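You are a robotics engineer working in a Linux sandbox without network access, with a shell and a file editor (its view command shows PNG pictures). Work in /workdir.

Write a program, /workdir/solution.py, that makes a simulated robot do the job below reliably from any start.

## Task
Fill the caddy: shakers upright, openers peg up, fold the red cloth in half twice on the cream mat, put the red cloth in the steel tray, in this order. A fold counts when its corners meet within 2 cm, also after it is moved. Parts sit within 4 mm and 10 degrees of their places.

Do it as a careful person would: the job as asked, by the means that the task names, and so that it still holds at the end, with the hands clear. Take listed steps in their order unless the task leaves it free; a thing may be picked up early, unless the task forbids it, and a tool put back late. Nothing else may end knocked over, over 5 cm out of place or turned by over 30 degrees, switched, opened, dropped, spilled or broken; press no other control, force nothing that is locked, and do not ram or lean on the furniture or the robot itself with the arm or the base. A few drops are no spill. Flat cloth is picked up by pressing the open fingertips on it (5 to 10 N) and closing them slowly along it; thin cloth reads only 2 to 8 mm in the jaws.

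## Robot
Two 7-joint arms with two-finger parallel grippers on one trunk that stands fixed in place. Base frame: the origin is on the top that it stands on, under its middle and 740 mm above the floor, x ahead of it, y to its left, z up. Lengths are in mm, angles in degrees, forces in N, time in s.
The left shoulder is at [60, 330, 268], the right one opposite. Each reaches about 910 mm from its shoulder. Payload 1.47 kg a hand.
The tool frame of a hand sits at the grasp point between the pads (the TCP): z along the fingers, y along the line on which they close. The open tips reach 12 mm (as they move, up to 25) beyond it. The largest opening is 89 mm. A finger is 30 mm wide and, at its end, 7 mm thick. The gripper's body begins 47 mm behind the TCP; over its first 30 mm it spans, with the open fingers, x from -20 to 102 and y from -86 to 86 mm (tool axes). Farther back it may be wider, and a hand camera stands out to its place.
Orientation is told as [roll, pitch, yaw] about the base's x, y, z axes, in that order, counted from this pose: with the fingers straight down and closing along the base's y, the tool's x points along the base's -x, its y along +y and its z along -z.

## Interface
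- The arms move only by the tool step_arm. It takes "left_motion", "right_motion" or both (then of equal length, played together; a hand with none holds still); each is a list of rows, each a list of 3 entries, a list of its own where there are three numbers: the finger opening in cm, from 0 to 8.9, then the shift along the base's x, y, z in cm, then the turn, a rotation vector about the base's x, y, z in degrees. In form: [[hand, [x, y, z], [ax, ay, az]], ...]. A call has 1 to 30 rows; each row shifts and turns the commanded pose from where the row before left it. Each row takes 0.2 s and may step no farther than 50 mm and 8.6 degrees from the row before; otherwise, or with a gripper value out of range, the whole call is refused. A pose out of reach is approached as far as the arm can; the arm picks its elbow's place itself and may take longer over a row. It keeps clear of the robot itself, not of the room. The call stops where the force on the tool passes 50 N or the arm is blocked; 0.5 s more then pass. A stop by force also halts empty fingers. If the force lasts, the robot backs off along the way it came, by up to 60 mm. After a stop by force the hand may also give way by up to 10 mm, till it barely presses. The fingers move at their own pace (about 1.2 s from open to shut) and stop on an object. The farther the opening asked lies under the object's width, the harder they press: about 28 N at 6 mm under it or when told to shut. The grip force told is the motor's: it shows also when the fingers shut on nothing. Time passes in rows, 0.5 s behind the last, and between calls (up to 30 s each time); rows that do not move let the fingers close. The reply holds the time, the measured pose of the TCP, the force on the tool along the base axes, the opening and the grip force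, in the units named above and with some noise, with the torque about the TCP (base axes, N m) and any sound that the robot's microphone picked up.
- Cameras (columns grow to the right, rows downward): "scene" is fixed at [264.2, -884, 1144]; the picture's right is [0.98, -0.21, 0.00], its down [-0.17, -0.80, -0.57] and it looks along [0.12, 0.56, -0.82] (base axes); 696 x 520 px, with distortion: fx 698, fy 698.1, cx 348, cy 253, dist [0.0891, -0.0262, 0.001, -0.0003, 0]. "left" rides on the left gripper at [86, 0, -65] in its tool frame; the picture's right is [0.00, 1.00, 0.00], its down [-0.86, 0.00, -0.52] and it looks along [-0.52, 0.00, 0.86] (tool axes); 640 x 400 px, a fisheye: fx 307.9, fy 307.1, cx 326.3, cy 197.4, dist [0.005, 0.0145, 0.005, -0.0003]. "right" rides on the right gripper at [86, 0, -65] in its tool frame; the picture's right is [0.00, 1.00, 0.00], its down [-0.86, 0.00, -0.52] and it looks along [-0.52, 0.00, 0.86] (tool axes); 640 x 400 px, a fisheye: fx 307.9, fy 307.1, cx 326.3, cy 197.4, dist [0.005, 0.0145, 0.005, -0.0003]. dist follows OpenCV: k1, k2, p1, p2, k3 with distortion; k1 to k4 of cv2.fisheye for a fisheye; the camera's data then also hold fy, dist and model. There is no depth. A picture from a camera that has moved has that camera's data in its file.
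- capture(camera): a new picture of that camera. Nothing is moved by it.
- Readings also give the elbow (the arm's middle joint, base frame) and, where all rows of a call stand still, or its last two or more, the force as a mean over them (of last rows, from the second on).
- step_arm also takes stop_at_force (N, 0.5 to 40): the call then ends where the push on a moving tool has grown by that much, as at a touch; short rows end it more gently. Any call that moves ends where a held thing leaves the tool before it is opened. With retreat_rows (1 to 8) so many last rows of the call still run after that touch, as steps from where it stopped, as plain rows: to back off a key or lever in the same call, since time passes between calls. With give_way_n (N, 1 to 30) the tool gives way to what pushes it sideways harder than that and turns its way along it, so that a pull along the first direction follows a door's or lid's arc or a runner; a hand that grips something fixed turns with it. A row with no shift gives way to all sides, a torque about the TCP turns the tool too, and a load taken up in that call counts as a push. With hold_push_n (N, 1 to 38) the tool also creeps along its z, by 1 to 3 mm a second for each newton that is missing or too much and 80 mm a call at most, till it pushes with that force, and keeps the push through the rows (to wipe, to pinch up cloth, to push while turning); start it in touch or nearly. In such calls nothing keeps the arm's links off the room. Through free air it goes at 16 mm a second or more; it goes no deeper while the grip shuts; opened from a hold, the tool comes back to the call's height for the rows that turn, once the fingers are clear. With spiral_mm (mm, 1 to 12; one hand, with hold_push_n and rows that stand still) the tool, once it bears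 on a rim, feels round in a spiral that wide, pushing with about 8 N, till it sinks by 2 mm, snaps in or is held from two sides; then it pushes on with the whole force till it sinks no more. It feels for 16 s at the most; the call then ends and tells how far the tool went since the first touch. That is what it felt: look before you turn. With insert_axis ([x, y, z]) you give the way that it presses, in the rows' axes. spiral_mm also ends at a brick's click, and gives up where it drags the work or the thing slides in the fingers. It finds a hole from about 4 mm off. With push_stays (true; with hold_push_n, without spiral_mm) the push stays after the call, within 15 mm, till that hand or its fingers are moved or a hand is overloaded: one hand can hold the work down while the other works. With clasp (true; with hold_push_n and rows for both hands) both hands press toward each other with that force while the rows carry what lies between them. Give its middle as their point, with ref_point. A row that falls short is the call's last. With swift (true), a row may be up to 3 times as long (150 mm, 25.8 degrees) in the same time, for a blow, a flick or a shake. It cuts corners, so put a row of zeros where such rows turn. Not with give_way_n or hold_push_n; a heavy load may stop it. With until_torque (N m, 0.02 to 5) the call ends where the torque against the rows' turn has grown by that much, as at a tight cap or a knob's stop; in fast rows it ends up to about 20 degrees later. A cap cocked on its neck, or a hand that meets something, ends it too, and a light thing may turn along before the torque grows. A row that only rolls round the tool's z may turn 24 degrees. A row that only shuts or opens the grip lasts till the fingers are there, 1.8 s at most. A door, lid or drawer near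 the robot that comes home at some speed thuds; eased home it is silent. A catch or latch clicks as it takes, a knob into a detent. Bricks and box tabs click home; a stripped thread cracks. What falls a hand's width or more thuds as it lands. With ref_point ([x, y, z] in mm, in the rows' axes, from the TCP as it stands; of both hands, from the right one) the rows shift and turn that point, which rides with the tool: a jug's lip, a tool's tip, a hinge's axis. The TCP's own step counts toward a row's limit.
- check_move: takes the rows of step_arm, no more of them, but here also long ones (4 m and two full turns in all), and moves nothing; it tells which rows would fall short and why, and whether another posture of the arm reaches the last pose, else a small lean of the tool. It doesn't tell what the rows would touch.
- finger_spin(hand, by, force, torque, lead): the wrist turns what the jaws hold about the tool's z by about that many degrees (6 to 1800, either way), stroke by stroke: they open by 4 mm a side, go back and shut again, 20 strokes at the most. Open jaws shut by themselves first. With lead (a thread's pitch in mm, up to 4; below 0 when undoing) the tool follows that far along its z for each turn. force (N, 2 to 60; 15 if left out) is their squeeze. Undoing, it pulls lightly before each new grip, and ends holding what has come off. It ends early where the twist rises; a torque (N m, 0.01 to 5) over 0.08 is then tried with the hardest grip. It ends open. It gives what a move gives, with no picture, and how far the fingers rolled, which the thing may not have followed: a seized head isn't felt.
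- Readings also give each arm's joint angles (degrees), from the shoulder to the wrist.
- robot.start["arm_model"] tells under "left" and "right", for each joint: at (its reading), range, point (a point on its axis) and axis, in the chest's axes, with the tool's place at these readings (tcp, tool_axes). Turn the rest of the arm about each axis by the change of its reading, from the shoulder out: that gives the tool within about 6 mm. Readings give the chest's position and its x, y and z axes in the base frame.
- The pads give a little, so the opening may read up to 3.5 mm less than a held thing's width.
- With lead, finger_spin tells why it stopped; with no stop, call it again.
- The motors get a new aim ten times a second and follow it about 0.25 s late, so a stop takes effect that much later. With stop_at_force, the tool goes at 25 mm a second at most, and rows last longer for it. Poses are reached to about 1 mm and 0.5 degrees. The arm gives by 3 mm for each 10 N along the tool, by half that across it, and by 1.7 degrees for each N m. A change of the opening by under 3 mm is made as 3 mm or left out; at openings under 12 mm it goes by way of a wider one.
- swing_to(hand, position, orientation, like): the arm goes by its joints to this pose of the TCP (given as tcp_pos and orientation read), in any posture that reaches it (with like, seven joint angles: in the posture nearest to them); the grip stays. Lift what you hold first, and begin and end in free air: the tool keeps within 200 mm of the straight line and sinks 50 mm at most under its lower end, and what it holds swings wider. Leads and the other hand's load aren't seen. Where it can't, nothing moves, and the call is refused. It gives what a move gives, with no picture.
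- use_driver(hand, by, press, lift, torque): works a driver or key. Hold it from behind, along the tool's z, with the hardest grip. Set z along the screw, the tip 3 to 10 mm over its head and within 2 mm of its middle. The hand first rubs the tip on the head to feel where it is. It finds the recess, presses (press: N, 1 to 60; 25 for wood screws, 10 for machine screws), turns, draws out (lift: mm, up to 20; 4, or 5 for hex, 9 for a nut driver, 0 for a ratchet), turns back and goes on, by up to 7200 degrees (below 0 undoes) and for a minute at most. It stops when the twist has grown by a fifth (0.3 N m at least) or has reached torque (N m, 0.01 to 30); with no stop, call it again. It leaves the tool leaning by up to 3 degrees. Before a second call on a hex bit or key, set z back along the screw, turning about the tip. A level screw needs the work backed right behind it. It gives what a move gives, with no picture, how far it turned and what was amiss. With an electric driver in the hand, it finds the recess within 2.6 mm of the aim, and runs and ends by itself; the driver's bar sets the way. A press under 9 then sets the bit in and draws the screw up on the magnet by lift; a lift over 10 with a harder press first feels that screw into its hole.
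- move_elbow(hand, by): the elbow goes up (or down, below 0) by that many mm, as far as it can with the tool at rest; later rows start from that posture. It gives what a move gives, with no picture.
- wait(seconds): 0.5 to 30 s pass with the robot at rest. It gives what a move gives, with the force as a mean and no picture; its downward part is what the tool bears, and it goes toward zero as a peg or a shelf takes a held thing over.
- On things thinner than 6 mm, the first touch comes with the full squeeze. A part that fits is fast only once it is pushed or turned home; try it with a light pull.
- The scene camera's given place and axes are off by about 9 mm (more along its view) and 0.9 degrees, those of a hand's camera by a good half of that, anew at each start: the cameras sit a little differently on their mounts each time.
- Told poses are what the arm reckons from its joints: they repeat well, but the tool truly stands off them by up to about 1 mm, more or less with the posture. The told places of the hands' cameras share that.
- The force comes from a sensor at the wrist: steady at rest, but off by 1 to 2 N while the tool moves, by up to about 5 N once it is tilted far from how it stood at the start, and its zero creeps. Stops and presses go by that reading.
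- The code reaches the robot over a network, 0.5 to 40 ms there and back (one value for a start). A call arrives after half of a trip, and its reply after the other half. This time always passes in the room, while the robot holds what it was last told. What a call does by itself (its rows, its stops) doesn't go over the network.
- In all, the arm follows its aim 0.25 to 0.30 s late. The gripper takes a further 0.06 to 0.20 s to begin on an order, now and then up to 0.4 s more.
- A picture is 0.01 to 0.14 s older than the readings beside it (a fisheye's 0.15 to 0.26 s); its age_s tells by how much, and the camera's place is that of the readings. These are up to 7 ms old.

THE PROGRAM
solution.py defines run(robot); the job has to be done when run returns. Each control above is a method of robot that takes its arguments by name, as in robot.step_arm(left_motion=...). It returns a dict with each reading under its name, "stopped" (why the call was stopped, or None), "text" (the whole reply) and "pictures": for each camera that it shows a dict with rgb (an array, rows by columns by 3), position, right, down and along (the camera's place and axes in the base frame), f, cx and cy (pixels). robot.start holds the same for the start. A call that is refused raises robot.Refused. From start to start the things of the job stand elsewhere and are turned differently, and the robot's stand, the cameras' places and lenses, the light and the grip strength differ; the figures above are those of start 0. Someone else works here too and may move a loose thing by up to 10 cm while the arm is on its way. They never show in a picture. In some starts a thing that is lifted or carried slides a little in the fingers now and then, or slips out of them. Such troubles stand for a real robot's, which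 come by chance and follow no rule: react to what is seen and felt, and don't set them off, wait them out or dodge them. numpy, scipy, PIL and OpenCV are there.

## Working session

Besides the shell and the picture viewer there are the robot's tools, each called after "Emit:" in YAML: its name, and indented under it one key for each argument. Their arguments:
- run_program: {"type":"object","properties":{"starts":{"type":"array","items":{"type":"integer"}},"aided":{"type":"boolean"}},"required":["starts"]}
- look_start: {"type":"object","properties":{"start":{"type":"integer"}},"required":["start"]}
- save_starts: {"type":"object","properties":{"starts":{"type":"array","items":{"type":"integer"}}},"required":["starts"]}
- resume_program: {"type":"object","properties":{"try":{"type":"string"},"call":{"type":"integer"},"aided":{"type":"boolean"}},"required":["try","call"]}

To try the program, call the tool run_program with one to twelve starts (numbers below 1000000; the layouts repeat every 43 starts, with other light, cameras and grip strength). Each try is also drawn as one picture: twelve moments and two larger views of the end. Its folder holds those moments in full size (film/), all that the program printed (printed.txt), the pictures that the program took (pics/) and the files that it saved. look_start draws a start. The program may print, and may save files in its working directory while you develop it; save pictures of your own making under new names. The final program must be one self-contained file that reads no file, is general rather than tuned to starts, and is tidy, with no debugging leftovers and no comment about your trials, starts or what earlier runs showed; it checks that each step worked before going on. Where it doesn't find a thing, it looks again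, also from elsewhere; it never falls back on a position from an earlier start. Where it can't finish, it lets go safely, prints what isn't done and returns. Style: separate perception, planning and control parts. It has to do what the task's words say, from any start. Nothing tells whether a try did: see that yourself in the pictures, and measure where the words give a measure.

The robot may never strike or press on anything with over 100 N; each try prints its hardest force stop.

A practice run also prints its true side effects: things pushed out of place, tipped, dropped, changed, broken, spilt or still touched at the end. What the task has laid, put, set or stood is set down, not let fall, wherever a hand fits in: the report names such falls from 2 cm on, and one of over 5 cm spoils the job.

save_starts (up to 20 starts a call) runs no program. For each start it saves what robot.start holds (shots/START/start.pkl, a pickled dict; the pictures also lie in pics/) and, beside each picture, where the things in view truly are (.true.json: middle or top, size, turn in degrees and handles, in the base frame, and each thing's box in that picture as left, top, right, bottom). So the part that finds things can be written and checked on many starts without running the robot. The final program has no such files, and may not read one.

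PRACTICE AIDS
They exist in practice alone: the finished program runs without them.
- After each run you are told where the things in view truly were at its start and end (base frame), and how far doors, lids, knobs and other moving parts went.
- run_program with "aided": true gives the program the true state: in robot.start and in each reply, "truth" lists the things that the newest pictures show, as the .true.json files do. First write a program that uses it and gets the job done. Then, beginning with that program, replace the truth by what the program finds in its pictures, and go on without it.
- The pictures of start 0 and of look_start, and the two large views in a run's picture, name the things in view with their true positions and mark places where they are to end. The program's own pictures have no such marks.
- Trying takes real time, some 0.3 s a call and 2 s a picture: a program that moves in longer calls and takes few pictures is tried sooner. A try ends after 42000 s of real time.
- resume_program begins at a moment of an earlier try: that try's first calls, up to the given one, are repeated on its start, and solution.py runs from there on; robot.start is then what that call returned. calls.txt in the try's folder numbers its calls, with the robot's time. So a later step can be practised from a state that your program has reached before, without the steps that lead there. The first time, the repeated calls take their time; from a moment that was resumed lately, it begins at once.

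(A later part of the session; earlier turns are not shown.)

View /workdir/view/m.png

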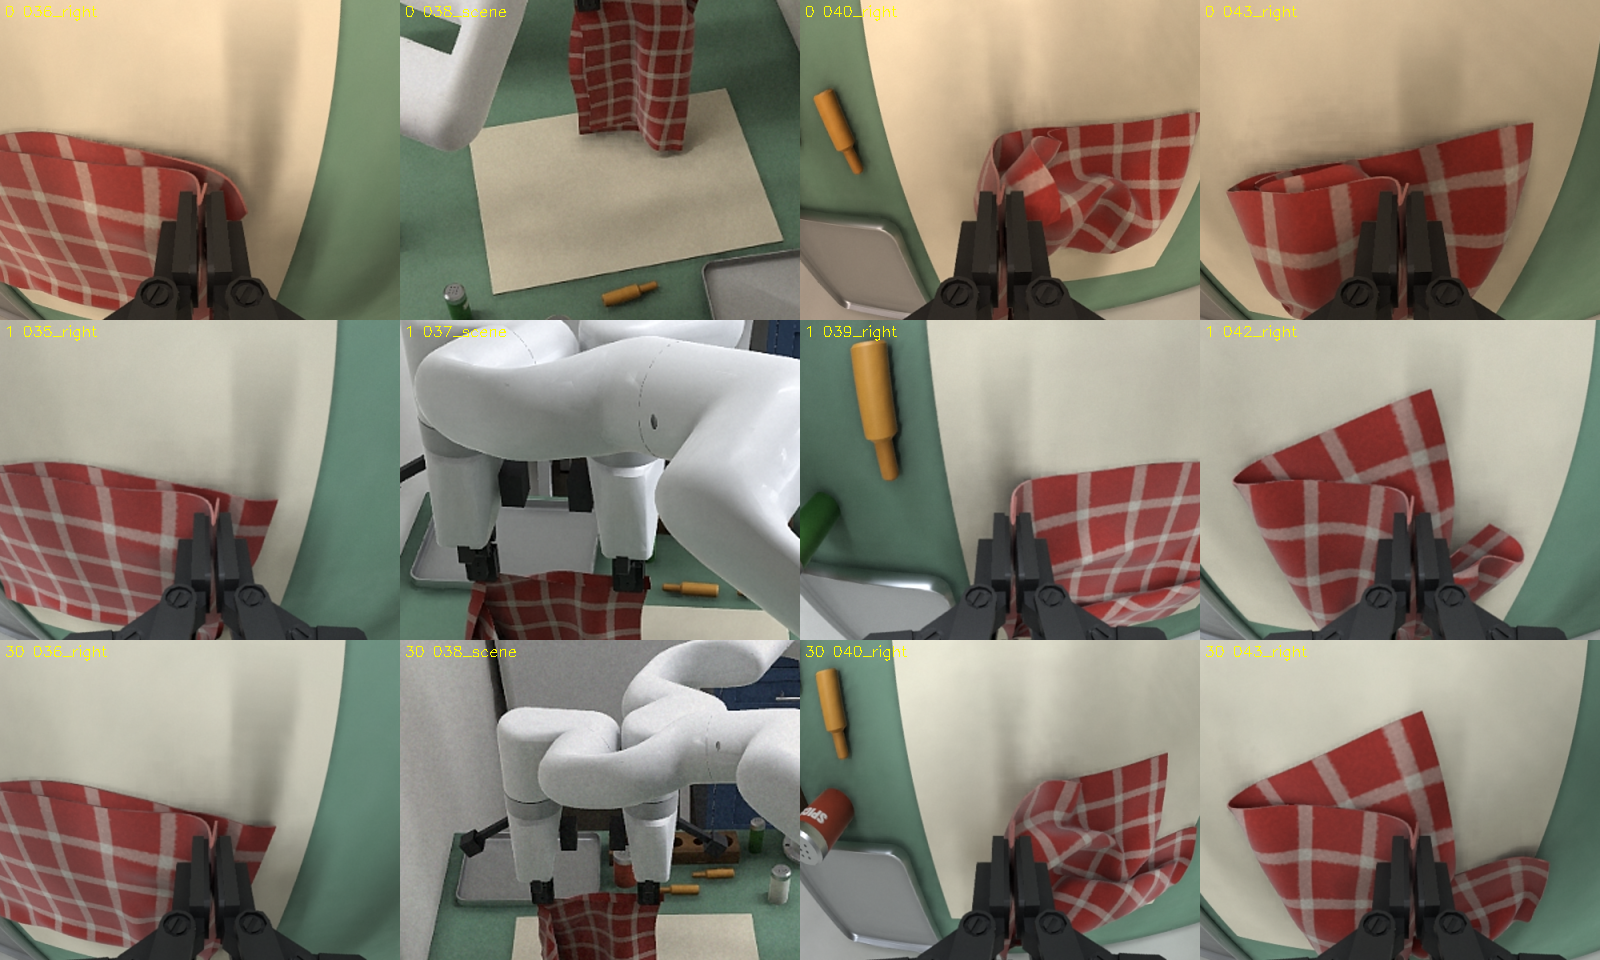

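```bash
cd /workdir; ls; wc -l src/*; cat src/00_head.py src/02_geometry.py src/05_things.py
```

```text
dev
exp
pics
runs
shots
solution.py
src
start0
tools
view
   19 src/00_head.py
   65 src/02_geometry.py
  119 src/05_things.py
  169 src/20_camera.py
  318 src/25_find.py
  219 src/30_arm.py
  203 src/35_plan.py
  147 src/37_fold.py
  117 src/40_rig.py
  127 src/50_scout.py
  181 src/60_caddy.py
   58 src/70_cloth.py
 1742 total
"""Fill the caddy, fold the red cloth twice on the mat and put it in the tray.

Lengths are in mm, angles in degrees, forces in N; places are in the base frame.
"""
import itertools
from dataclasses import dataclass, replace
from functools import cached_property

import cv2
import numpy as np
from scipy import ndimage
from scipy.optimize import least_squares, minimize
from scipy.spatial.transform import Rotation

UP = np.array([0.0, 0.0, 1.0])


class Failure(Exception):
    """A step of the job did not work."""


# ---------------------------------------------------------------- geometry

def heading(angle):
    """Level unit vector at an angle from the base's x."""
    return np.array([np.cos(np.radians(angle)), np.sin(np.radians(angle)), 0.0])


def bearing(vector):
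    return np.degrees(np.arctan2(vector[1], vector[0]))


def unit(vector):
    return vector / np.linalg.norm(vector, axis=-1, keepdims=True)


def level(point, z):
    """The point moved to height z."""
    return np.array([point[0], point[1], z], float)


def ring(middle, radius, count):
    return middle + radius * np.array([heading(360 * k / count) for k in range(count)])


def wrap(angle):
    return (angle + 180.0) % 360.0 - 180.0


@dataclass(frozen=True)
class Pose:
    """A pose of the tool. With a positive tilt the camera's side of the hand is raised."""
    point: np.ndarray
    yaw: float
    tilt: float = 0.0
    roll: float = 0.0

    @property
    def axes(self):
        turn = Rotation.from_euler("xyz", [self.roll, self.tilt, self.yaw], degrees=True)
        return turn.as_matrix() @ np.diag([-1.0, 1.0, -1.0])

    def moved(self, shift):
        return replace(self, point=self.point + shift)

    def at_height(self, z):
        return replace(self, point=level(self.point, z))

    def carrying(self, tool_point, place):
        """The same orientation, with a point of the tool frame at the given place."""
        return replace(self, point=place - self.axes @ tool_point)

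    def to_base(self, tool_points):
        return tool_points @ self.axes.T + self.point

    def to_tool(self, points):
        return (points - self.point) @ self.axes

    def towards(self, other, share):
        ends = [(p.point, p.yaw, p.tilt, p.roll) for p in (self, other)]
        return Pose(*(a + share * (b - a) for a, b in zip(*ends)))

    def turn_to(self, other):
        return Rotation.from_matrix(other.axes @ self.axes.T).as_rotvec(degrees=True)


# ---------------------------------------------------------------- the things of the job

@dataclass(frozen=True)
class Kind:
    """A round part. Its axis runs from its foot to its head: a cap or a peg."""
    name: str
    colours: tuple           # that its body may show
    radius: float
    length: float
    body: float              # length from the foot to the head
    head_radius: float
    head_colour: str


SALT = Kind("salt shaker", ("cream", "steel"), 18.0, 74.0, 62.0, 18.0, "steel")
MINT = Kind("mint shaker", ("mint",), 14.5, 74.0, 62.0, 14.5, "steel")
SPICE = Kind("spice shaker", ("spice",), 23.0, 74.0, 62.0, 23.0, "steel")
OPENER = Kind("opener", ("orange",), 10.0, 82.0, 55.0, 5.5, "orange")

CAP_HOLES_HEIGHT = 75.0      # of the holes in a shaker's cap, over its foot
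CADDY_SIZE = (260.0, 66.0)
CADDY_TOP = 32.0
CADDY_FLOOR = 6.0
# Each hole of the caddy: its part, its place along the caddy and its radius.
HOLES = ((SALT, -100.0, 19.2), (OPENER, -50.0, 11.0), (MINT, -3.0, 15.8),
         (OPENER, 44.0, 11.0), (SPICE, 98.0, 24.2))
MAT_SIZE = (440.0, 326.0)
MAT_TOP = 4.0
TRAY_SIZE = (270.0, 210.0)
TRAY_RIM = 20.0
TRAY_FLOOR = 4.0
CLOTH_SIZE = (383.0, 283.0)
CLOTH_TOP = 5.5


@dataclass(frozen=True)
class Placed:
    """A level thing: its middle and the direction of its long side."""
    middle: np.ndarray
    angle: float

    def at(self, along, across=0.0):
        along, across = np.asarray(along)[..., None], np.asarray(across)[..., None]
        return self.middle + along * heading(self.angle) + across * heading(self.angle + 90)

    def corners(self, size):
        return self.at(*(np.array([[-1, 1, 1, -1], [-1, -1, 1, 1]]) * np.array(size)[:, None] / 2))

    def local(self, points):
        return (points - self.middle) @ np.array([heading(self.angle), heading(self.angle + 90)]).T


@dataclass(frozen=True)
class Part:
    kind: Kind
    foot: np.ndarray
    axis: np.ndarray

    @property
    def upright(self):
        return self.axis[2] > 0.7

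    @property
    def in_caddy(self):
        return self.upright and self.foot[2] == CADDY_FLOOR

    @property
    def middle(self):
        return self.foot + self.axis * self.kind.length / 2

    def circle(self, along, radius, count):
        """Points round the axis, at a distance from the foot."""
        aside = heading(bearing(self.axis) + 90)
        return self.foot + ring(UP * along, radius, count) @ np.array([aside, np.cross(self.axis, aside), self.axis])

    def shifted(self, shift, turn):
        """The part moved, and turned about the upright through its middle."""
        axis = Rotation.from_euler("z", turn, degrees=True).apply(self.axis)
        return Part(self.kind, self.middle + shift - axis * self.kind.length / 2, axis)

    def held_in(self, pose):
        """The part in the tool frame, centred by the jaws."""
        return Part(self.kind, pose.to_tool(self.foot) * (1, 0, 1), unit(self.axis @ pose.axes * (1, 0, 1)))

    def carried_by(self, pose):
        """A part of the tool frame in the base frame."""
        return Part(self.kind, pose.to_base(self.foot), pose.axes @ self.axis)


def seated(caddy, hole):
    """The part of a hole, as it is to stand there."""
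    return Part(HOLES[hole][0], level(caddy.at(HOLES[hole][1]), CADDY_FLOOR), UP)


@dataclass(frozen=True)
class Cloth:
    """The cloth as seen from above: its four corners, counterclockwise, and the points that it covers."""
    corners: np.ndarray
    points: np.ndarray

    @property
    def middle(self):
        return self.corners.mean(axis=0)

    def halving(self, angle):
        """The ends of the line that halves the cloth in about that direction."""
        order = np.argsort(self.corners @ heading(angle))
        start, goal = self.corners[order[:2]].mean(axis=0), self.corners[order[2:]].mean(axis=0)
        line = Placed(start, bearing(goal - start))
        along, across = line.local(self.points).T
        return line.at(np.percentile(along[abs(across) < 20], (0.3, 99.7)))

    def size(self, angle):
        """The greater length of its two sides along a direction, and that of the two across it."""
        sides = np.roll(self.corners, 1, axis=0) - self.corners
        lengths = np.linalg.norm(sides, axis=1)[np.argsort(-abs(unit(sides) @ heading(angle)))]
        return np.array([lengths[:2].max(), lengths[2:].max()])
```

```bash
cd /workdir; cat src/30_arm.py src/37_fold.py
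```

```text
# ---------------------------------------------------------------- planning: the arm and the room

CAMERA = np.array([86.0, 0.0, -65.0])       # in the tool frame
CAMERA_AXES = np.array([[0.0, 1, 0], [-0.86, 0, -0.52], [-0.52, 0, 0.86]]).T   # right, down, along
CAMERA_LEAN = 31.0                          # the tilt at which the camera looks straight down
WRIST = np.array([0.0, 0.0, -247.0])
FINGER_HALF_WIDTH = 15.0
WIDEST = 89.0                               # opening of the fingers
BASE_RADIUS = 66.0
MAST_RADIUS = 50.0                          # the robot's post, at the base's origin


def tip_reach(opening):
    """How far the fingertips reach beyond the TCP."""
    return 25.0 - 13.0 * (opening / WIDEST) ** 2.4


def hand_balls(opening):
    """Balls (x, y, z, radius) in the tool frame that cover the hand and the wrist."""
    tip, half = tip_reach(opening), opening / 2
    balls = [(0, 0, z, 48) for z in (-150, -200, -247)] + [(58, 0, -105, 14)]
    for side in (-1, 1):
        balls += [(x, side * (half + 4), tip - back, 4) for x in (-11, 0, 11) for back in (4, 14, 24)]
        balls += [(x, side * (half + 8), tip - back, 9) for x in (-7, 7) for back in (35, 48)]
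        balls += [(x, side * (half + 21), tip - 66, 13) for x in (-5, 5)]
        balls += [(0, side * (half + 24), -66, 20), (0, side * 20, -68, 27), (0, side * 20, -110, 34),
                  (-45, side * 10, -98, 24), (86, side * 10, -74, 22)]
    return np.array(balls, float)


def part_balls(part):
    """Balls (x, y, z, radius) that stand for a part."""
    rims = [part.circle(along, part.kind.radius - 4, 8) for along in np.linspace(4, part.kind.length - 4, 4)]
    return np.c_[np.concatenate(rims), np.full(32, 4.0)]


class Arm:
    """The kinematics of one arm. Joint angles may come in batches, one posture a row."""

    def __init__(self, start, side):
        model, chest = start["arm_model"][side], np.array(start["chest position"])
        self.zero = np.array(model["at"])
        self.limits = np.array(model["range"])
        self.points = np.array(model["point"]) + chest
        self.axes = unit(np.array(model["axis"]))
        self.tcp = np.array(model["tcp"]) + chest
        self.tool = np.array(model["tool_axes"]).T
        self.shoulder = self.points[0]
        self.sense = np.sign(self.axes[0, 2])

    def frames(self, joints):
        """The joints' points and axes, the TCP and the tool's axes."""
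        turn, shift = np.tile(np.eye(3), (len(joints), 1, 1)), np.zeros((len(joints), 3))
        points, axes = [], []
        for point, axis, angle in zip(self.points, self.axes, np.radians(joints - self.zero).T):
            points.append(turn @ point + shift)
            axes.append(turn @ axis)
            turn = turn @ Rotation.from_rotvec(angle[:, None] * axis).as_matrix()
            shift = points[-1] - turn @ point
        return np.stack(points, 1), np.stack(axes, 1), turn @ self.tcp + shift, turn @ self.tool

    def _solve(self, joints, poses, free, rounds):
        """The least change of the free joints that reaches the poses, and whether it does."""
        goals, goal_axes = np.array([p.point for p in poses]), np.array([p.axes for p in poses])
        for _ in range(rounds):
            points, axes, tcp, tool = self.frames(joints)
            slopes = np.concatenate([np.cross(axes, tcp[:, None] - points) / 1000, axes], axis=2) * free[:, None]
            turn = Rotation.from_matrix(goal_axes @ tool.transpose(0, 2, 1)).as_rotvec()
            error = np.concatenate([(goals - tcp) / 1000, turn], axis=1)
            pull = np.linalg.solve(slopes.transpose(0, 2, 1) @ slopes + 1e-5 * np.eye(6), error[..., None])
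            step = np.degrees(slopes @ pull)[..., 0]
            joints = joints + step * np.minimum(1, 20 / (abs(step).max(axis=1, keepdims=True) + 1e-9))
        return joints, np.linalg.norm(error, axis=1) < 2e-3

    def slack(self, joints):
        """How far the postures are from the nearest joint limit."""
        return np.minimum(joints - self.limits[:, 0], self.limits[:, 1] - joints).min(axis=-1)

    def azimuth(self, pose):
        return bearing(pose.to_base(WRIST) - self.shoulder)

    def wound(self, pose, joints):
        """The pose with its yaw counted in whole turns as the wrist stands in that posture."""
        expected = self.azimuth(pose) + 180 - self.sense * joints[6]
        return replace(pose, yaw=expected + wrap(pose.yaw - expected))

    def postures(self, poses, swing=0.0):
        """The elbow-up postures for the poses and their slack, which is -1 out of reach.
        `swing` is the angle of the third joint, which leans the elbow aside."""
        seeds = np.array([[self.sense * self.azimuth(p) - swing, -15, swing, 135, 0, 60,
                           self.sense * wrap(180 + self.azimuth(p) - p.yaw)] for p in poses])
        joints, reached = self._solve(seeds, poses, np.array([1.0, 1, 0, 1, 1, 1, 1]), 30)
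        joints[:, 6] = wrap(joints[:, 6])
        return joints, np.where(reached, self.slack(joints), -1.0)

    def follow(self, joints, poses):
        """The postures that the arm takes along closely spaced poses, as far as it gets."""
        path = []
        for pose in poses:
            (joints,), (reached,) = self._solve(joints[None], [pose], np.ones(7), 4)
            if not reached or self.slack(joints) < 2:
                break
            path.append(joints)

    def arc(self, start, goal, step=40.0):
        """Closely spaced poses from start to goal on which the wrist goes round the shoulder."""
        spokes = [level(pose.to_base(WRIST) - self.shoulder, 0) for pose in (start, goal)]
        radii, angles = np.linalg.norm(spokes, axis=1), [bearing(spoke) for spoke in spokes]

        def at(share):
            pose = start.towards(goal, share)
            spoke = heading(np.interp(share, (0, 1), angles)) * np.interp(share, (0, 1), radii)
            return pose.carrying(WRIST, self.shoulder + spoke).at_height(pose.point[2])

        length = np.linalg.norm(np.diff([at(share).point for share in np.linspace(0, 1, 9)], axis=0), axis=1).sum()
        return [at(share) for share in np.linspace(0, 1, 1 + row_count(start, goal, length / step))[1:]]

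    def link_balls(self, joints):
        """Balls along the upper arm and the forearm, for each posture."""
        points = self.frames(joints)[0]
        chain = [points[:, a] + share * (points[:, b] - points[:, a])
                 for a, b in ((1, 2), (3, 5)) for share in (0.0, 0.25, 0.5, 0.75, 1.0)]
        radii = np.tile([62.0, 55, 50, 50, 55, 55, 50, 45, 45, 48], (len(joints), 1))
        return np.dstack([np.stack(chain, 1), radii])


def row_count(start, goal, least=1.0, turn=8.0):
    """How many rows the turn from start to goal takes, or `least` if that is more."""
    angle = np.hypot(goal.tilt - start.tilt, abs(goal.yaw - start.yaw) + abs(goal.roll - start.roll))
    return int(np.ceil(max(least, angle / turn, 1.0)))


def straight(start, goal, step=40.0):
    count = row_count(start, goal, np.linalg.norm(goal.point - start.point) / step)
    return [start.towards(goal, k / count) for k in range(1, count + 1)]


def outside(*excesses):
    """The distance from a solid, given how far points lie beyond each of its pairs of faces."""
    excesses = np.array(np.broadcast_arrays(*excesses))
    return np.linalg.norm(np.maximum(excesses, 0), axis=0) + np.minimum(excesses.max(axis=0), 0)


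@dataclass
class Room:
    """What is known of the table. `filled` holds the numbers of the caddy's filled holes;
    with an `allowance` the things count as that much smaller."""
    mat: Placed = None
    wall: Placed = None
    tray: Placed = None
    caddy: Placed = None
    loose: tuple = ()
    filled: frozenset = frozenset()
    allowance: float = 0.0

    @property
    def seated(self):
        return [seated(self.caddy, hole) for hole in self.filled]

    def without(self, part):
        return replace(self, loose=tuple(other for other in self.loose if other is not part))

    def floor(self, points):
        """The height on which a part would rest at the points."""
        boxes = ((self.mat, MAT_SIZE, MAT_TOP), (self.tray, TRAY_SIZE, TRAY_FLOOR), (self.caddy, CADDY_SIZE, CADDY_TOP))
        return np.max([top * (abs(box.local(points)) < np.array(size) / 2).all(axis=-1)
                       for box, size, top in boxes], axis=0)

    def inland(self, point):
        """How far at least a point is from the table's edge, going by what stands on the table."""
        corners = np.concatenate([self.mat.corners(MAT_SIZE), self.tray.corners(TRAY_SIZE),
                                  self.caddy.corners(CADDY_SIZE)])
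        return cv2.pointPolygonTest(cv2.convexHull(corners[:, :2].astype(np.float32)), point[:2].tolist(), True)

    def bare(self, part):
        """Whether a part would rest on the bare table there, with room round it."""
        balls = part_balls(part)
        off_mat = (abs(self.mat.local(balls[:, :3])) > np.array(MAT_SIZE) / 2 + 8).any(axis=1).all()
        return off_mat and self.inland(part.middle) > 25 and self.gaps(balls * (1, 1, 0, 1) + (0, 0, 10, 0), steep=10.0) > 20

    def gaps(self, balls, steep=1.0):
        """The least distance of each set of balls from the things in the room. Heights over the
        table, the mat and the caddy count `steep` times, for the fingers may come close to these."""
        points, radii = balls[..., :3], balls[..., 3] - self.allowance

        def over(top):
            return (points[..., 2] - radii - top) * steep + radii

        gaps = [over(0.0), np.hypot(points[..., 0], points[..., 1]) - MAST_RADIUS]
        if self.wall is not None:
            gaps.append(-self.wall.local(points)[..., 0] - 20)
        for box, size, height in ((self.mat, MAT_SIZE, over(MAT_TOP)), (self.caddy, CADDY_SIZE, over(CADDY_TOP)),
                                  (self.tray, TRAY_SIZE, points[..., 2] - TRAY_RIM)):
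            if box is not None:
                beyond = abs(box.local(points)) - np.array(size) / 2
                gaps.append(outside(beyond[..., 0], beyond[..., 1], height))
        for part in (*self.loose, *self.seated):
            along = (points - part.middle) @ part.axis
            aside = np.linalg.norm(points - part.middle - along[..., None] * part.axis, axis=-1)
            gaps.append(outside(abs(along) - part.kind.length / 2, aside - part.kind.radius))
        return (np.min(gaps, axis=0) - radii).min(axis=-1)


def placed_balls(poses, balls):
    """Balls of the tool frame in the base frame, one set a pose."""
    return np.array([np.c_[pose.to_base(balls[:, :3]), balls[:, 3]] for pose in poses])


def clearances(arm, room, poses, joints, opening):
    """For each pose: how clear the hand and the arm are of the room and of the robot itself."""
    hand, links = placed_balls(poses, hand_balls(opening)), arm.link_balls(joints)
    spoke = hand[..., :3] - arm.shoulder
    base = outside(np.hypot(spoke[..., 0], spoke[..., 1]) - BASE_RADIUS, spoke[..., 2]) - hand[..., 3]
    upper = links[:, None, :5] - hand[:, :, None] * (1, 1, 1, -1)
    own = np.minimum(base.min(axis=1), (np.linalg.norm(upper[..., :3], axis=-1) - upper[..., 3]).min(axis=(1, 2)))
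    return np.min([room.gaps(hand, steep=6.0), room.gaps(links[:, 2:]), own], axis=0)


# ---------------------------------------------------------------- planning: the cloth

SIDES = ("right", "left")
CLOTH_HOVER = 150.0
PINCH_HEIGHT = 35.0      # of the TCP, with the open fingertips just over the cloth
LET_GO = 25.0            # the opening at which the fingers leave the cloth


@dataclass(frozen=True)
class Fold:
    """One fold. Both hands pinch up the line that halves the cloth and lift it until the halves
    hang side by side; then they lay it down, with the crease ahead. Pairs are (right, left)."""
    turn: float          # the direction of laying, from the mat's long side
    flap: float          # the length of each half
    ends: tuple          # where the crease may end, along that direction from the mat's middle
    insets: tuple        # of the pinches from the cloth's edge
    leads: tuple         # of the pinches ahead of the halving line; a half that falls short needs more
    opening: float
    force: float
    brush: float         # how far the hands go on while the hanging ends touch down
    drag: float          # how far they draw the ends over the mat after that
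    lean: float          # of the fingers when they lay the crease down
    aside: float         # how far to their sides the hands get ready


FOLDS = (Fold(0.0, 191.0, (160.0, 120.0, 80.0, 185.0, 40.0), (22.0, 22.0), (-1.0, -4.0), 48.0, 7.0, 35.0, 0.0, 15.0, 50.0),
         Fold(-90.0, 141.0, (90.0, 125.0, 50.0, 10.0), (15.0, 18.0), (-4.0, -4.0), 60.0, 16.0, 60.0, 10.0, 10.0, 130.0))


@dataclass(frozen=True)
class Stroke:
    """What one hand does with the cloth. `joints` is its posture at `ready`."""
    ready: Pose
    joints: np.ndarray
    pinch: Pose
    carry: list          # from the pinch to where it lets go
    leave: list


def tips_at(place, yaw, tilt=0.0, roll=0.0):
    """The pose with the shut fingertips at a place."""
    return Pose(place, yaw, tilt, roll).carrying(UP * tip_reach(0), place)


def checked_stroke(arm, room, poses, swing):
    """The stroke of (ready, pinch, carry, leave) and the balls that cover the arm along it, or None."""
    ready, pinch, carry, leave = poses
    (joints,), (slack,) = arm.postures([ready], swing)
    way = [ready, pinch.at_height(CLOTH_HOVER), pinch, *carry, *leave, ready]
    way = [pose for start, goal in zip(way, way[1:]) for pose in (start.towards(goal, 0.5), goal)]
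    path = arm.follow(joints, way) if slack > 5 else []
    if len(path) < len(way) or arm.slack(path).min() < 5 or clearances(arm, room, way, path, LET_GO).min() < 4:
        return None
    balls = np.concatenate([placed_balls(way, hand_balls(LET_GO)), arm.link_balls(path)], axis=1)
    return Stroke(arm.wound(ready, joints), joints, pinch, carry, leave), balls


def fold_poses(fold, pinch, yaw, direction, shift, aside):
    """The poses (ready, pinch, carry, leave) of a hand that brings the crease `shift` ahead."""
    def tips(ahead, height, lean=0.0):
        return tips_at(level(pinch + heading(direction) * ahead, height), yaw, roll=lean * np.sign(wrap(yaw - direction)))

    top = shift - fold.flap - fold.brush - fold.drag
    carry = [tips(0, 40), tips(top, fold.flap + 15), tips(top + fold.brush, fold.flap - 15),
             tips(shift - 20, 22, fold.lean), tips(shift, 14, fold.lean)]
    leave = [tips(shift + 25, 34, fold.lean), tips(shift + 25, CLOTH_HOVER - 25)]
    return Pose(level(pinch + aside, CLOTH_HOVER + 30), yaw), Pose(level(pinch, PINCH_HEIGHT), yaw), carry, leave


def apart(balls, others):
    gaps = np.linalg.norm(balls[:, :, None, :3] - others[:, None, :, :3], axis=-1)
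    return (gaps - balls[:, :, None, 3] - others[:, None, :, 3]).min()


def plan_hands(arms, room, ends, fold, shift):
    """The strokes that lay the line between two ends down `shift` ahead of where it is, or None."""
    crease = bearing(ends[1] - ends[0])
    flips = (0, 180) if np.linalg.norm(ends[1] - ends[0]) > 250 else (0,)
    options = sorted(itertools.product(flips, (0, 8, -8), WIDE_SWINGS),
                     key=lambda option: option[0] / 100 + abs(option[1]) / 4 + abs(option[2]) / 30)
    strokes = []
    for i, (side, inward) in enumerate(zip(SIDES, (1, -1))):
        pinch = ends[i] + heading(crease) * inward * fold.insets[i] + heading(crease - 90) * fold.leads[i]
        aside = heading(room.mat.angle - 90 * inward) * fold.aside
        found = (checked_stroke(arms[side], room, fold_poses(fold, pinch, crease + 180 * i + flip + twist,
                                                             crease - 90, shift, aside), swing)
                 for flip, twist, swing in options)
        strokes.append(list(itertools.islice(filter(None, found), 5)))
        if not strokes[-1]:
            return None
    for (right, right_balls), (left, left_balls) in itertools.product(*strokes):
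        if apart(right_balls, left_balls) > 5:
            return {"right": right, "left": left}
    return None


def plan_fold(arms, room, cloth, fold, *later):
    """The strokes of both hands for a fold that leaves the later folds possible, or None."""
    ends = cloth.halving(room.mat.angle + fold.turn + 90)
    direction = bearing(ends[1] - ends[0]) - 90
    for end in fold.ends:
        shift = end - (ends.mean(axis=0) - room.mat.middle) @ heading(direction)
        strokes = plan_hands(arms, room, ends, fold, shift)
        box = Placed(ends.mean(axis=0) + heading(direction) * (shift - fold.flap / 2), direction)
        size = (fold.flap, np.linalg.norm(ends[1] - ends[0]))
        folded = Cloth(box.corners(size), Grid(box.middle, size, 2.0, direction).points.reshape(-1, 3))
        if strokes is not None and (not later or plan_fold(arms, room, folded, *later) is not None):
            return strokes
    return None


@dataclass(frozen=True)
class Haul:
    """How the right hand draws the folded cloth into the tray by the middle of its crease."""
    inset: float = 22.0
    opening: float = 60.0
    force: float = 8.0
    height: float = 35.0     # of the fingertips on the way
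    beyond: float = 30.0     # how far past the tray's middle they go


HAUL = Haul()


def plan_haul(arm, room, cloth):
    """The stroke that draws the cloth into the tray, or None."""
    ends = cloth.halving(room.mat.angle - 90)
    out, into = bearing(ends[1] - ends[0]), room.mat.angle - 90 + wrap(2 * (room.tray.angle - room.mat.angle)) / 2
    pinch, goal = ends[1] - heading(out) * HAUL.inset, room.tray.middle + heading(into) * HAUL.beyond
    handles = np.array([pinch, pinch + heading(bearing(goal - pinch) + 25) * 70, goal - heading(into) * 170, goal])
    shares = np.linspace(0, 1, 13)[:, None]
    curve = np.hstack([(1 - shares) ** 3, 3 * shares * (1 - shares) ** 2, 3 * shares ** 2 * (1 - shares), shares ** 3]) @ handles
    courses = np.array([wrap(bearing(step) - out) for step in np.diff(curve, axis=0)])
    for tilt, swing, turn in itertools.product((0, 10, 20), WIDE_SWINGS, (90, -90)):
        yaw = out + turn
        yaws = yaw + np.r_[courses[:-1] * np.minimum(np.arange(1, 12) / 4, 0.8), wrap(into - out)]
        tilts = shares[1:, 0] ** 2 * tilt * np.sign(heading(yaw) @ (arm.shoulder - goal))     # for more reach
        carry = [tips_at(level(pinch, HAUL.height - 10), yaw),
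                 *(tips_at(level(place, HAUL.height), *angles) for place, *angles in zip(curve[1:], yaws, tilts))]
        carry.append(carry[-1].at_height(TRAY_RIM + 22))
        leave = [carry[-1].moved(heading(into) * 12 + UP * 25), carry[-1].at_height(CLOTH_HOVER - 30)]
        poses = Pose(level(pinch, CLOTH_HOVER + 30), yaw), Pose(level(pinch, PINCH_HEIGHT), yaw), carry, leave
        if (found := checked_stroke(arm, replace(room, tray=None), poses, swing)) is not None:
            return {"right": found[0]}
    return None
```

```bash
cd /workdir; cat src/40_rig.py src/70_cloth.py
```

```text
# ---------------------------------------------------------------- control: the arms

class Rig:
    """The two arms. A path is a list of poses; `paths` holds one of equal length for each hand."""

    def __init__(self, robot):
        self.robot = robot
        self.state = robot.start
        self.arms = {side: Arm(robot.start, side) for side in SIDES}
        self.opening = {side: min(self.width(side), WIDEST) for side in SIDES}

    def joints(self, side):
        return np.array(self.state[f"{side}_joint angles"], float)

    def width(self, side):
        return self.state[f"{side}_width"]

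    def pose(self, side):
        roll, tilt, yaw = self.state[f"{side}_orientation"]
        pose = Pose(np.array(self.state[f"{side}_tcp_pos"], float), yaw, tilt, roll)
        return self.arms[side].wound(pose, self.joints(side))

    def _call(self, control, **arguments):
        try:
            self.state = getattr(self.robot, control)(**arguments)
        except self.robot.Refused as refusal:
            raise Failure(f"a move was refused: {refusal}") from refusal
        return self.state["stopped"]

    def _row(self, side, start=None, goal=None):
        if start is None:
            return [self.opening[side] / 10, [0.0] * 3, [0.0] * 3]
        return [self.opening[side] / 10, ((goal.point - start.point) / 10).tolist(), start.turn_to(goal).tolist()]

    def _rows(self, paths, step):
        rows, poses = {side: [] for side in paths}, {side: self.pose(side) for side in paths}
        for goals in zip(*paths.values()):
            goals = {side: replace(goal, yaw=poses[side].yaw + wrap(goal.yaw - poses[side].yaw))
                     for side, goal in zip(paths, goals)}
            count = max(row_count(poses[side], goal, np.linalg.norm(goal.point - poses[side].point) / step, 8.5)
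                        for side, goal in goals.items())
            for side, goal in goals.items():
                between = [poses[side].towards(goal, k / count) for k in range(count + 1)]
                rows[side] += [self._row(side, *pair) for pair in zip(between, between[1:])]
            poses = goals
        return rows

    def _play(self, rows, **options):
        """Plays rows, 30 a call; tells why they were stopped, if they were."""
        for first in range(0, len(next(iter(rows.values()))), 30):
            motions = {f"{side}_motion": rows[side][first:first + 30] for side in rows}
            if stopped := self._call("step_arm", **motions, **options):
                return stopped
        return None

    def move(self, paths, opening=None, step=49.0, still=0):
        """Moves through the free air and checks that the hands got there."""
        if opening is not None:
            self.opening.update(dict.fromkeys(paths, opening))
        rows = self._rows(paths, step)
        if stopped := self._play({side: rows[side] + [self._row(side)] * still for side in rows}):
            raise Failure(f"a move was stopped: {stopped}")
        for side, path in paths.items():
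            pose = self.pose(side)
            if np.linalg.norm(pose.point - path[-1].point) > 12 or np.linalg.norm(pose.turn_to(path[-1])) > 5:
                raise Failure(f"the {side} hand fell short of its goal")

    def rise(self, side, height):
        pose = self.pose(side)
        if pose.point[2] < height - 5:
            self.move({side: [pose.at_height(height)]}, step=35.0)

    def feel(self, side, path, force, step=5.0):
        """Moves slowly until the hand meets something; tells whether it did."""
        return self._play(self._rows({side: path}, step), stop_at_force=force) is not None

    def press(self, sides, force, rows, then_open_to=None):
        """Presses along the fingers for some rows, and keeps pressing while the fingers move."""
        motions = {side: [self._row(side)] * rows for side in sides}
        if then_open_to is not None:
            self.opening.update(dict.fromkeys(sides, then_open_to))
            motions = {side: [*motions[side], self._row(side)] for side in sides}
        return self._play(motions, hold_push_n=force)

    def grip(self, sides, opening):
        self.opening.update(dict.fromkeys(sides, opening))
        self._play({side: [self._row(side)] for side in sides})

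    def swing(self, side, pose, posture):
        if stopped := self._call("swing_to", hand=side, position=pose.point.tolist(), like=posture.tolist(),
                                 orientation=[float(wrap(angle)) for angle in (pose.roll, pose.tilt, pose.yaw)]):
            raise Failure(f"a move was stopped: {stopped}")

    def settle(self, side, posture):
        """Brings the arm into a posture while the tool stays where it is; in stages, if that is far."""
        pose, joints = self.pose(side), self.joints(side)
        if abs(joints - posture).max() > 10:
            for swing in np.linspace(joints[2], posture[2], 2 + int(abs(joints - posture)[:3].max() / 60))[1:-1]:
                (between,), (slack,) = self.arms[side].postures([pose], swing)
                if slack > 3:
                    self.swing(side, pose, between)
            self.swing(side, pose, posture)

    def travel(self, side, room, goal, posture, opening=None):
        """Goes round everything in the room to a pose, and ends there in the given posture."""
        arm = self.arms[side]
        way = plan_travel(arm, room, self.pose(side), self.joints(side), goal, max(self.opening[side], opening or 0))
        if way is None:
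            raise Failure(f"the {side} hand has no clear way")
        while len(arm.follow(self.joints(side), way)) < len(way) > 4:
            self.settle(side, arm.postures([self.pose(side)])[0][0])
            self.move({side: way[:4]})
            way = way[4:]
        self.move({side: way}, opening, still=1)
        self.settle(side, posture)


# ---------------------------------------------------------------- control: folding the cloth

class ClothFolder:
    """Folds the cloth twice with both hands and draws it into the tray with the right one."""

    def __init__(self, rig, scout):
        self.rig, self.scout, self.room = rig, scout, scout.room
        self.cloth = None

    def measure(self, near, folds):
        """Looks at the cloth, which lies near a place and has been folded so many times."""
        distance, turn, height = ((450.0, 90, CLOTH_TOP), (350.0, 0, 9.0), (300.0, 90, 11.0))[folds]
        pictures = [self.scout.look_at(near, distance, self.room.mat.angle + turn + np.array([0, 180, -15, 15, 165, 195]), (15,))]
        self.cloth = self.scout.search(pictures, lambda seen: find_cloth(seen, near, height), "the cloth")
        print("  cloth", self.room.mat.local(self.cloth.corners).round(1).tolist(), self.cloth.size(self.room.mat.angle).round(1))

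    def fold(self, number):
        fold = FOLDS[number]
        strokes = plan_fold(self.rig.arms, self.room, self.cloth, *FOLDS[number:])
        if strokes is None:
            raise Failure("the hands cannot get at the cloth")
        self.work(strokes, fold.opening, fold.force)
        (posture,), _ = self.rig.arms["left"].postures([PARK])
        self.rig.travel("left", self.room, self.rig.arms["left"].wound(PARK, posture), posture)
        crease = np.mean([stroke.carry[-1].point for stroke in strokes.values()], axis=0)
        self.measure(level(crease - heading(self.room.mat.angle + fold.turn) * fold.flap / 2, 0), number + 1)

    def haul(self):
        strokes = plan_haul(self.rig.arms["right"], self.room, self.cloth)
        if strokes is None:
            raise Failure("the hand cannot bring the cloth to the tray")
        self.work(strokes, HAUL.opening, HAUL.force)
        self.measure(level(self.room.tray.middle, 0), 2)

    def work(self, strokes, opening, force):
        """Pinches the cloth up, carries it and lets it go."""
        rig = self.rig

        def move(path_of, **options):
            rig.move({side: path_of(stroke) for side, stroke in strokes.items()}, **options)

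        for side, stroke in strokes.items():
            rig.travel(side, self.room, stroke.ready, stroke.joints, opening)
        self.probe(strokes)
        move(lambda stroke: [stroke.pinch.at_height(CLOTH_HOVER), stroke.pinch.moved(UP * 35)])
        move(lambda stroke: [stroke.pinch], step=20.0)
        rig.press(strokes, force, 4, then_open_to=13.0)
        rig.grip(strokes, 0.0)
        move(lambda stroke: stroke.carry[:1], step=15.0, still=1)
        move(lambda stroke: stroke.carry[1:], step=28.0)
        rig.grip(strokes, LET_GO)
        move(lambda stroke: stroke.leave[:1], step=16.0)
        move(lambda stroke: [*stroke.leave[1:], stroke.ready][:len(strokes)], step=35.0)

    def probe(self, strokes):
        pass
```

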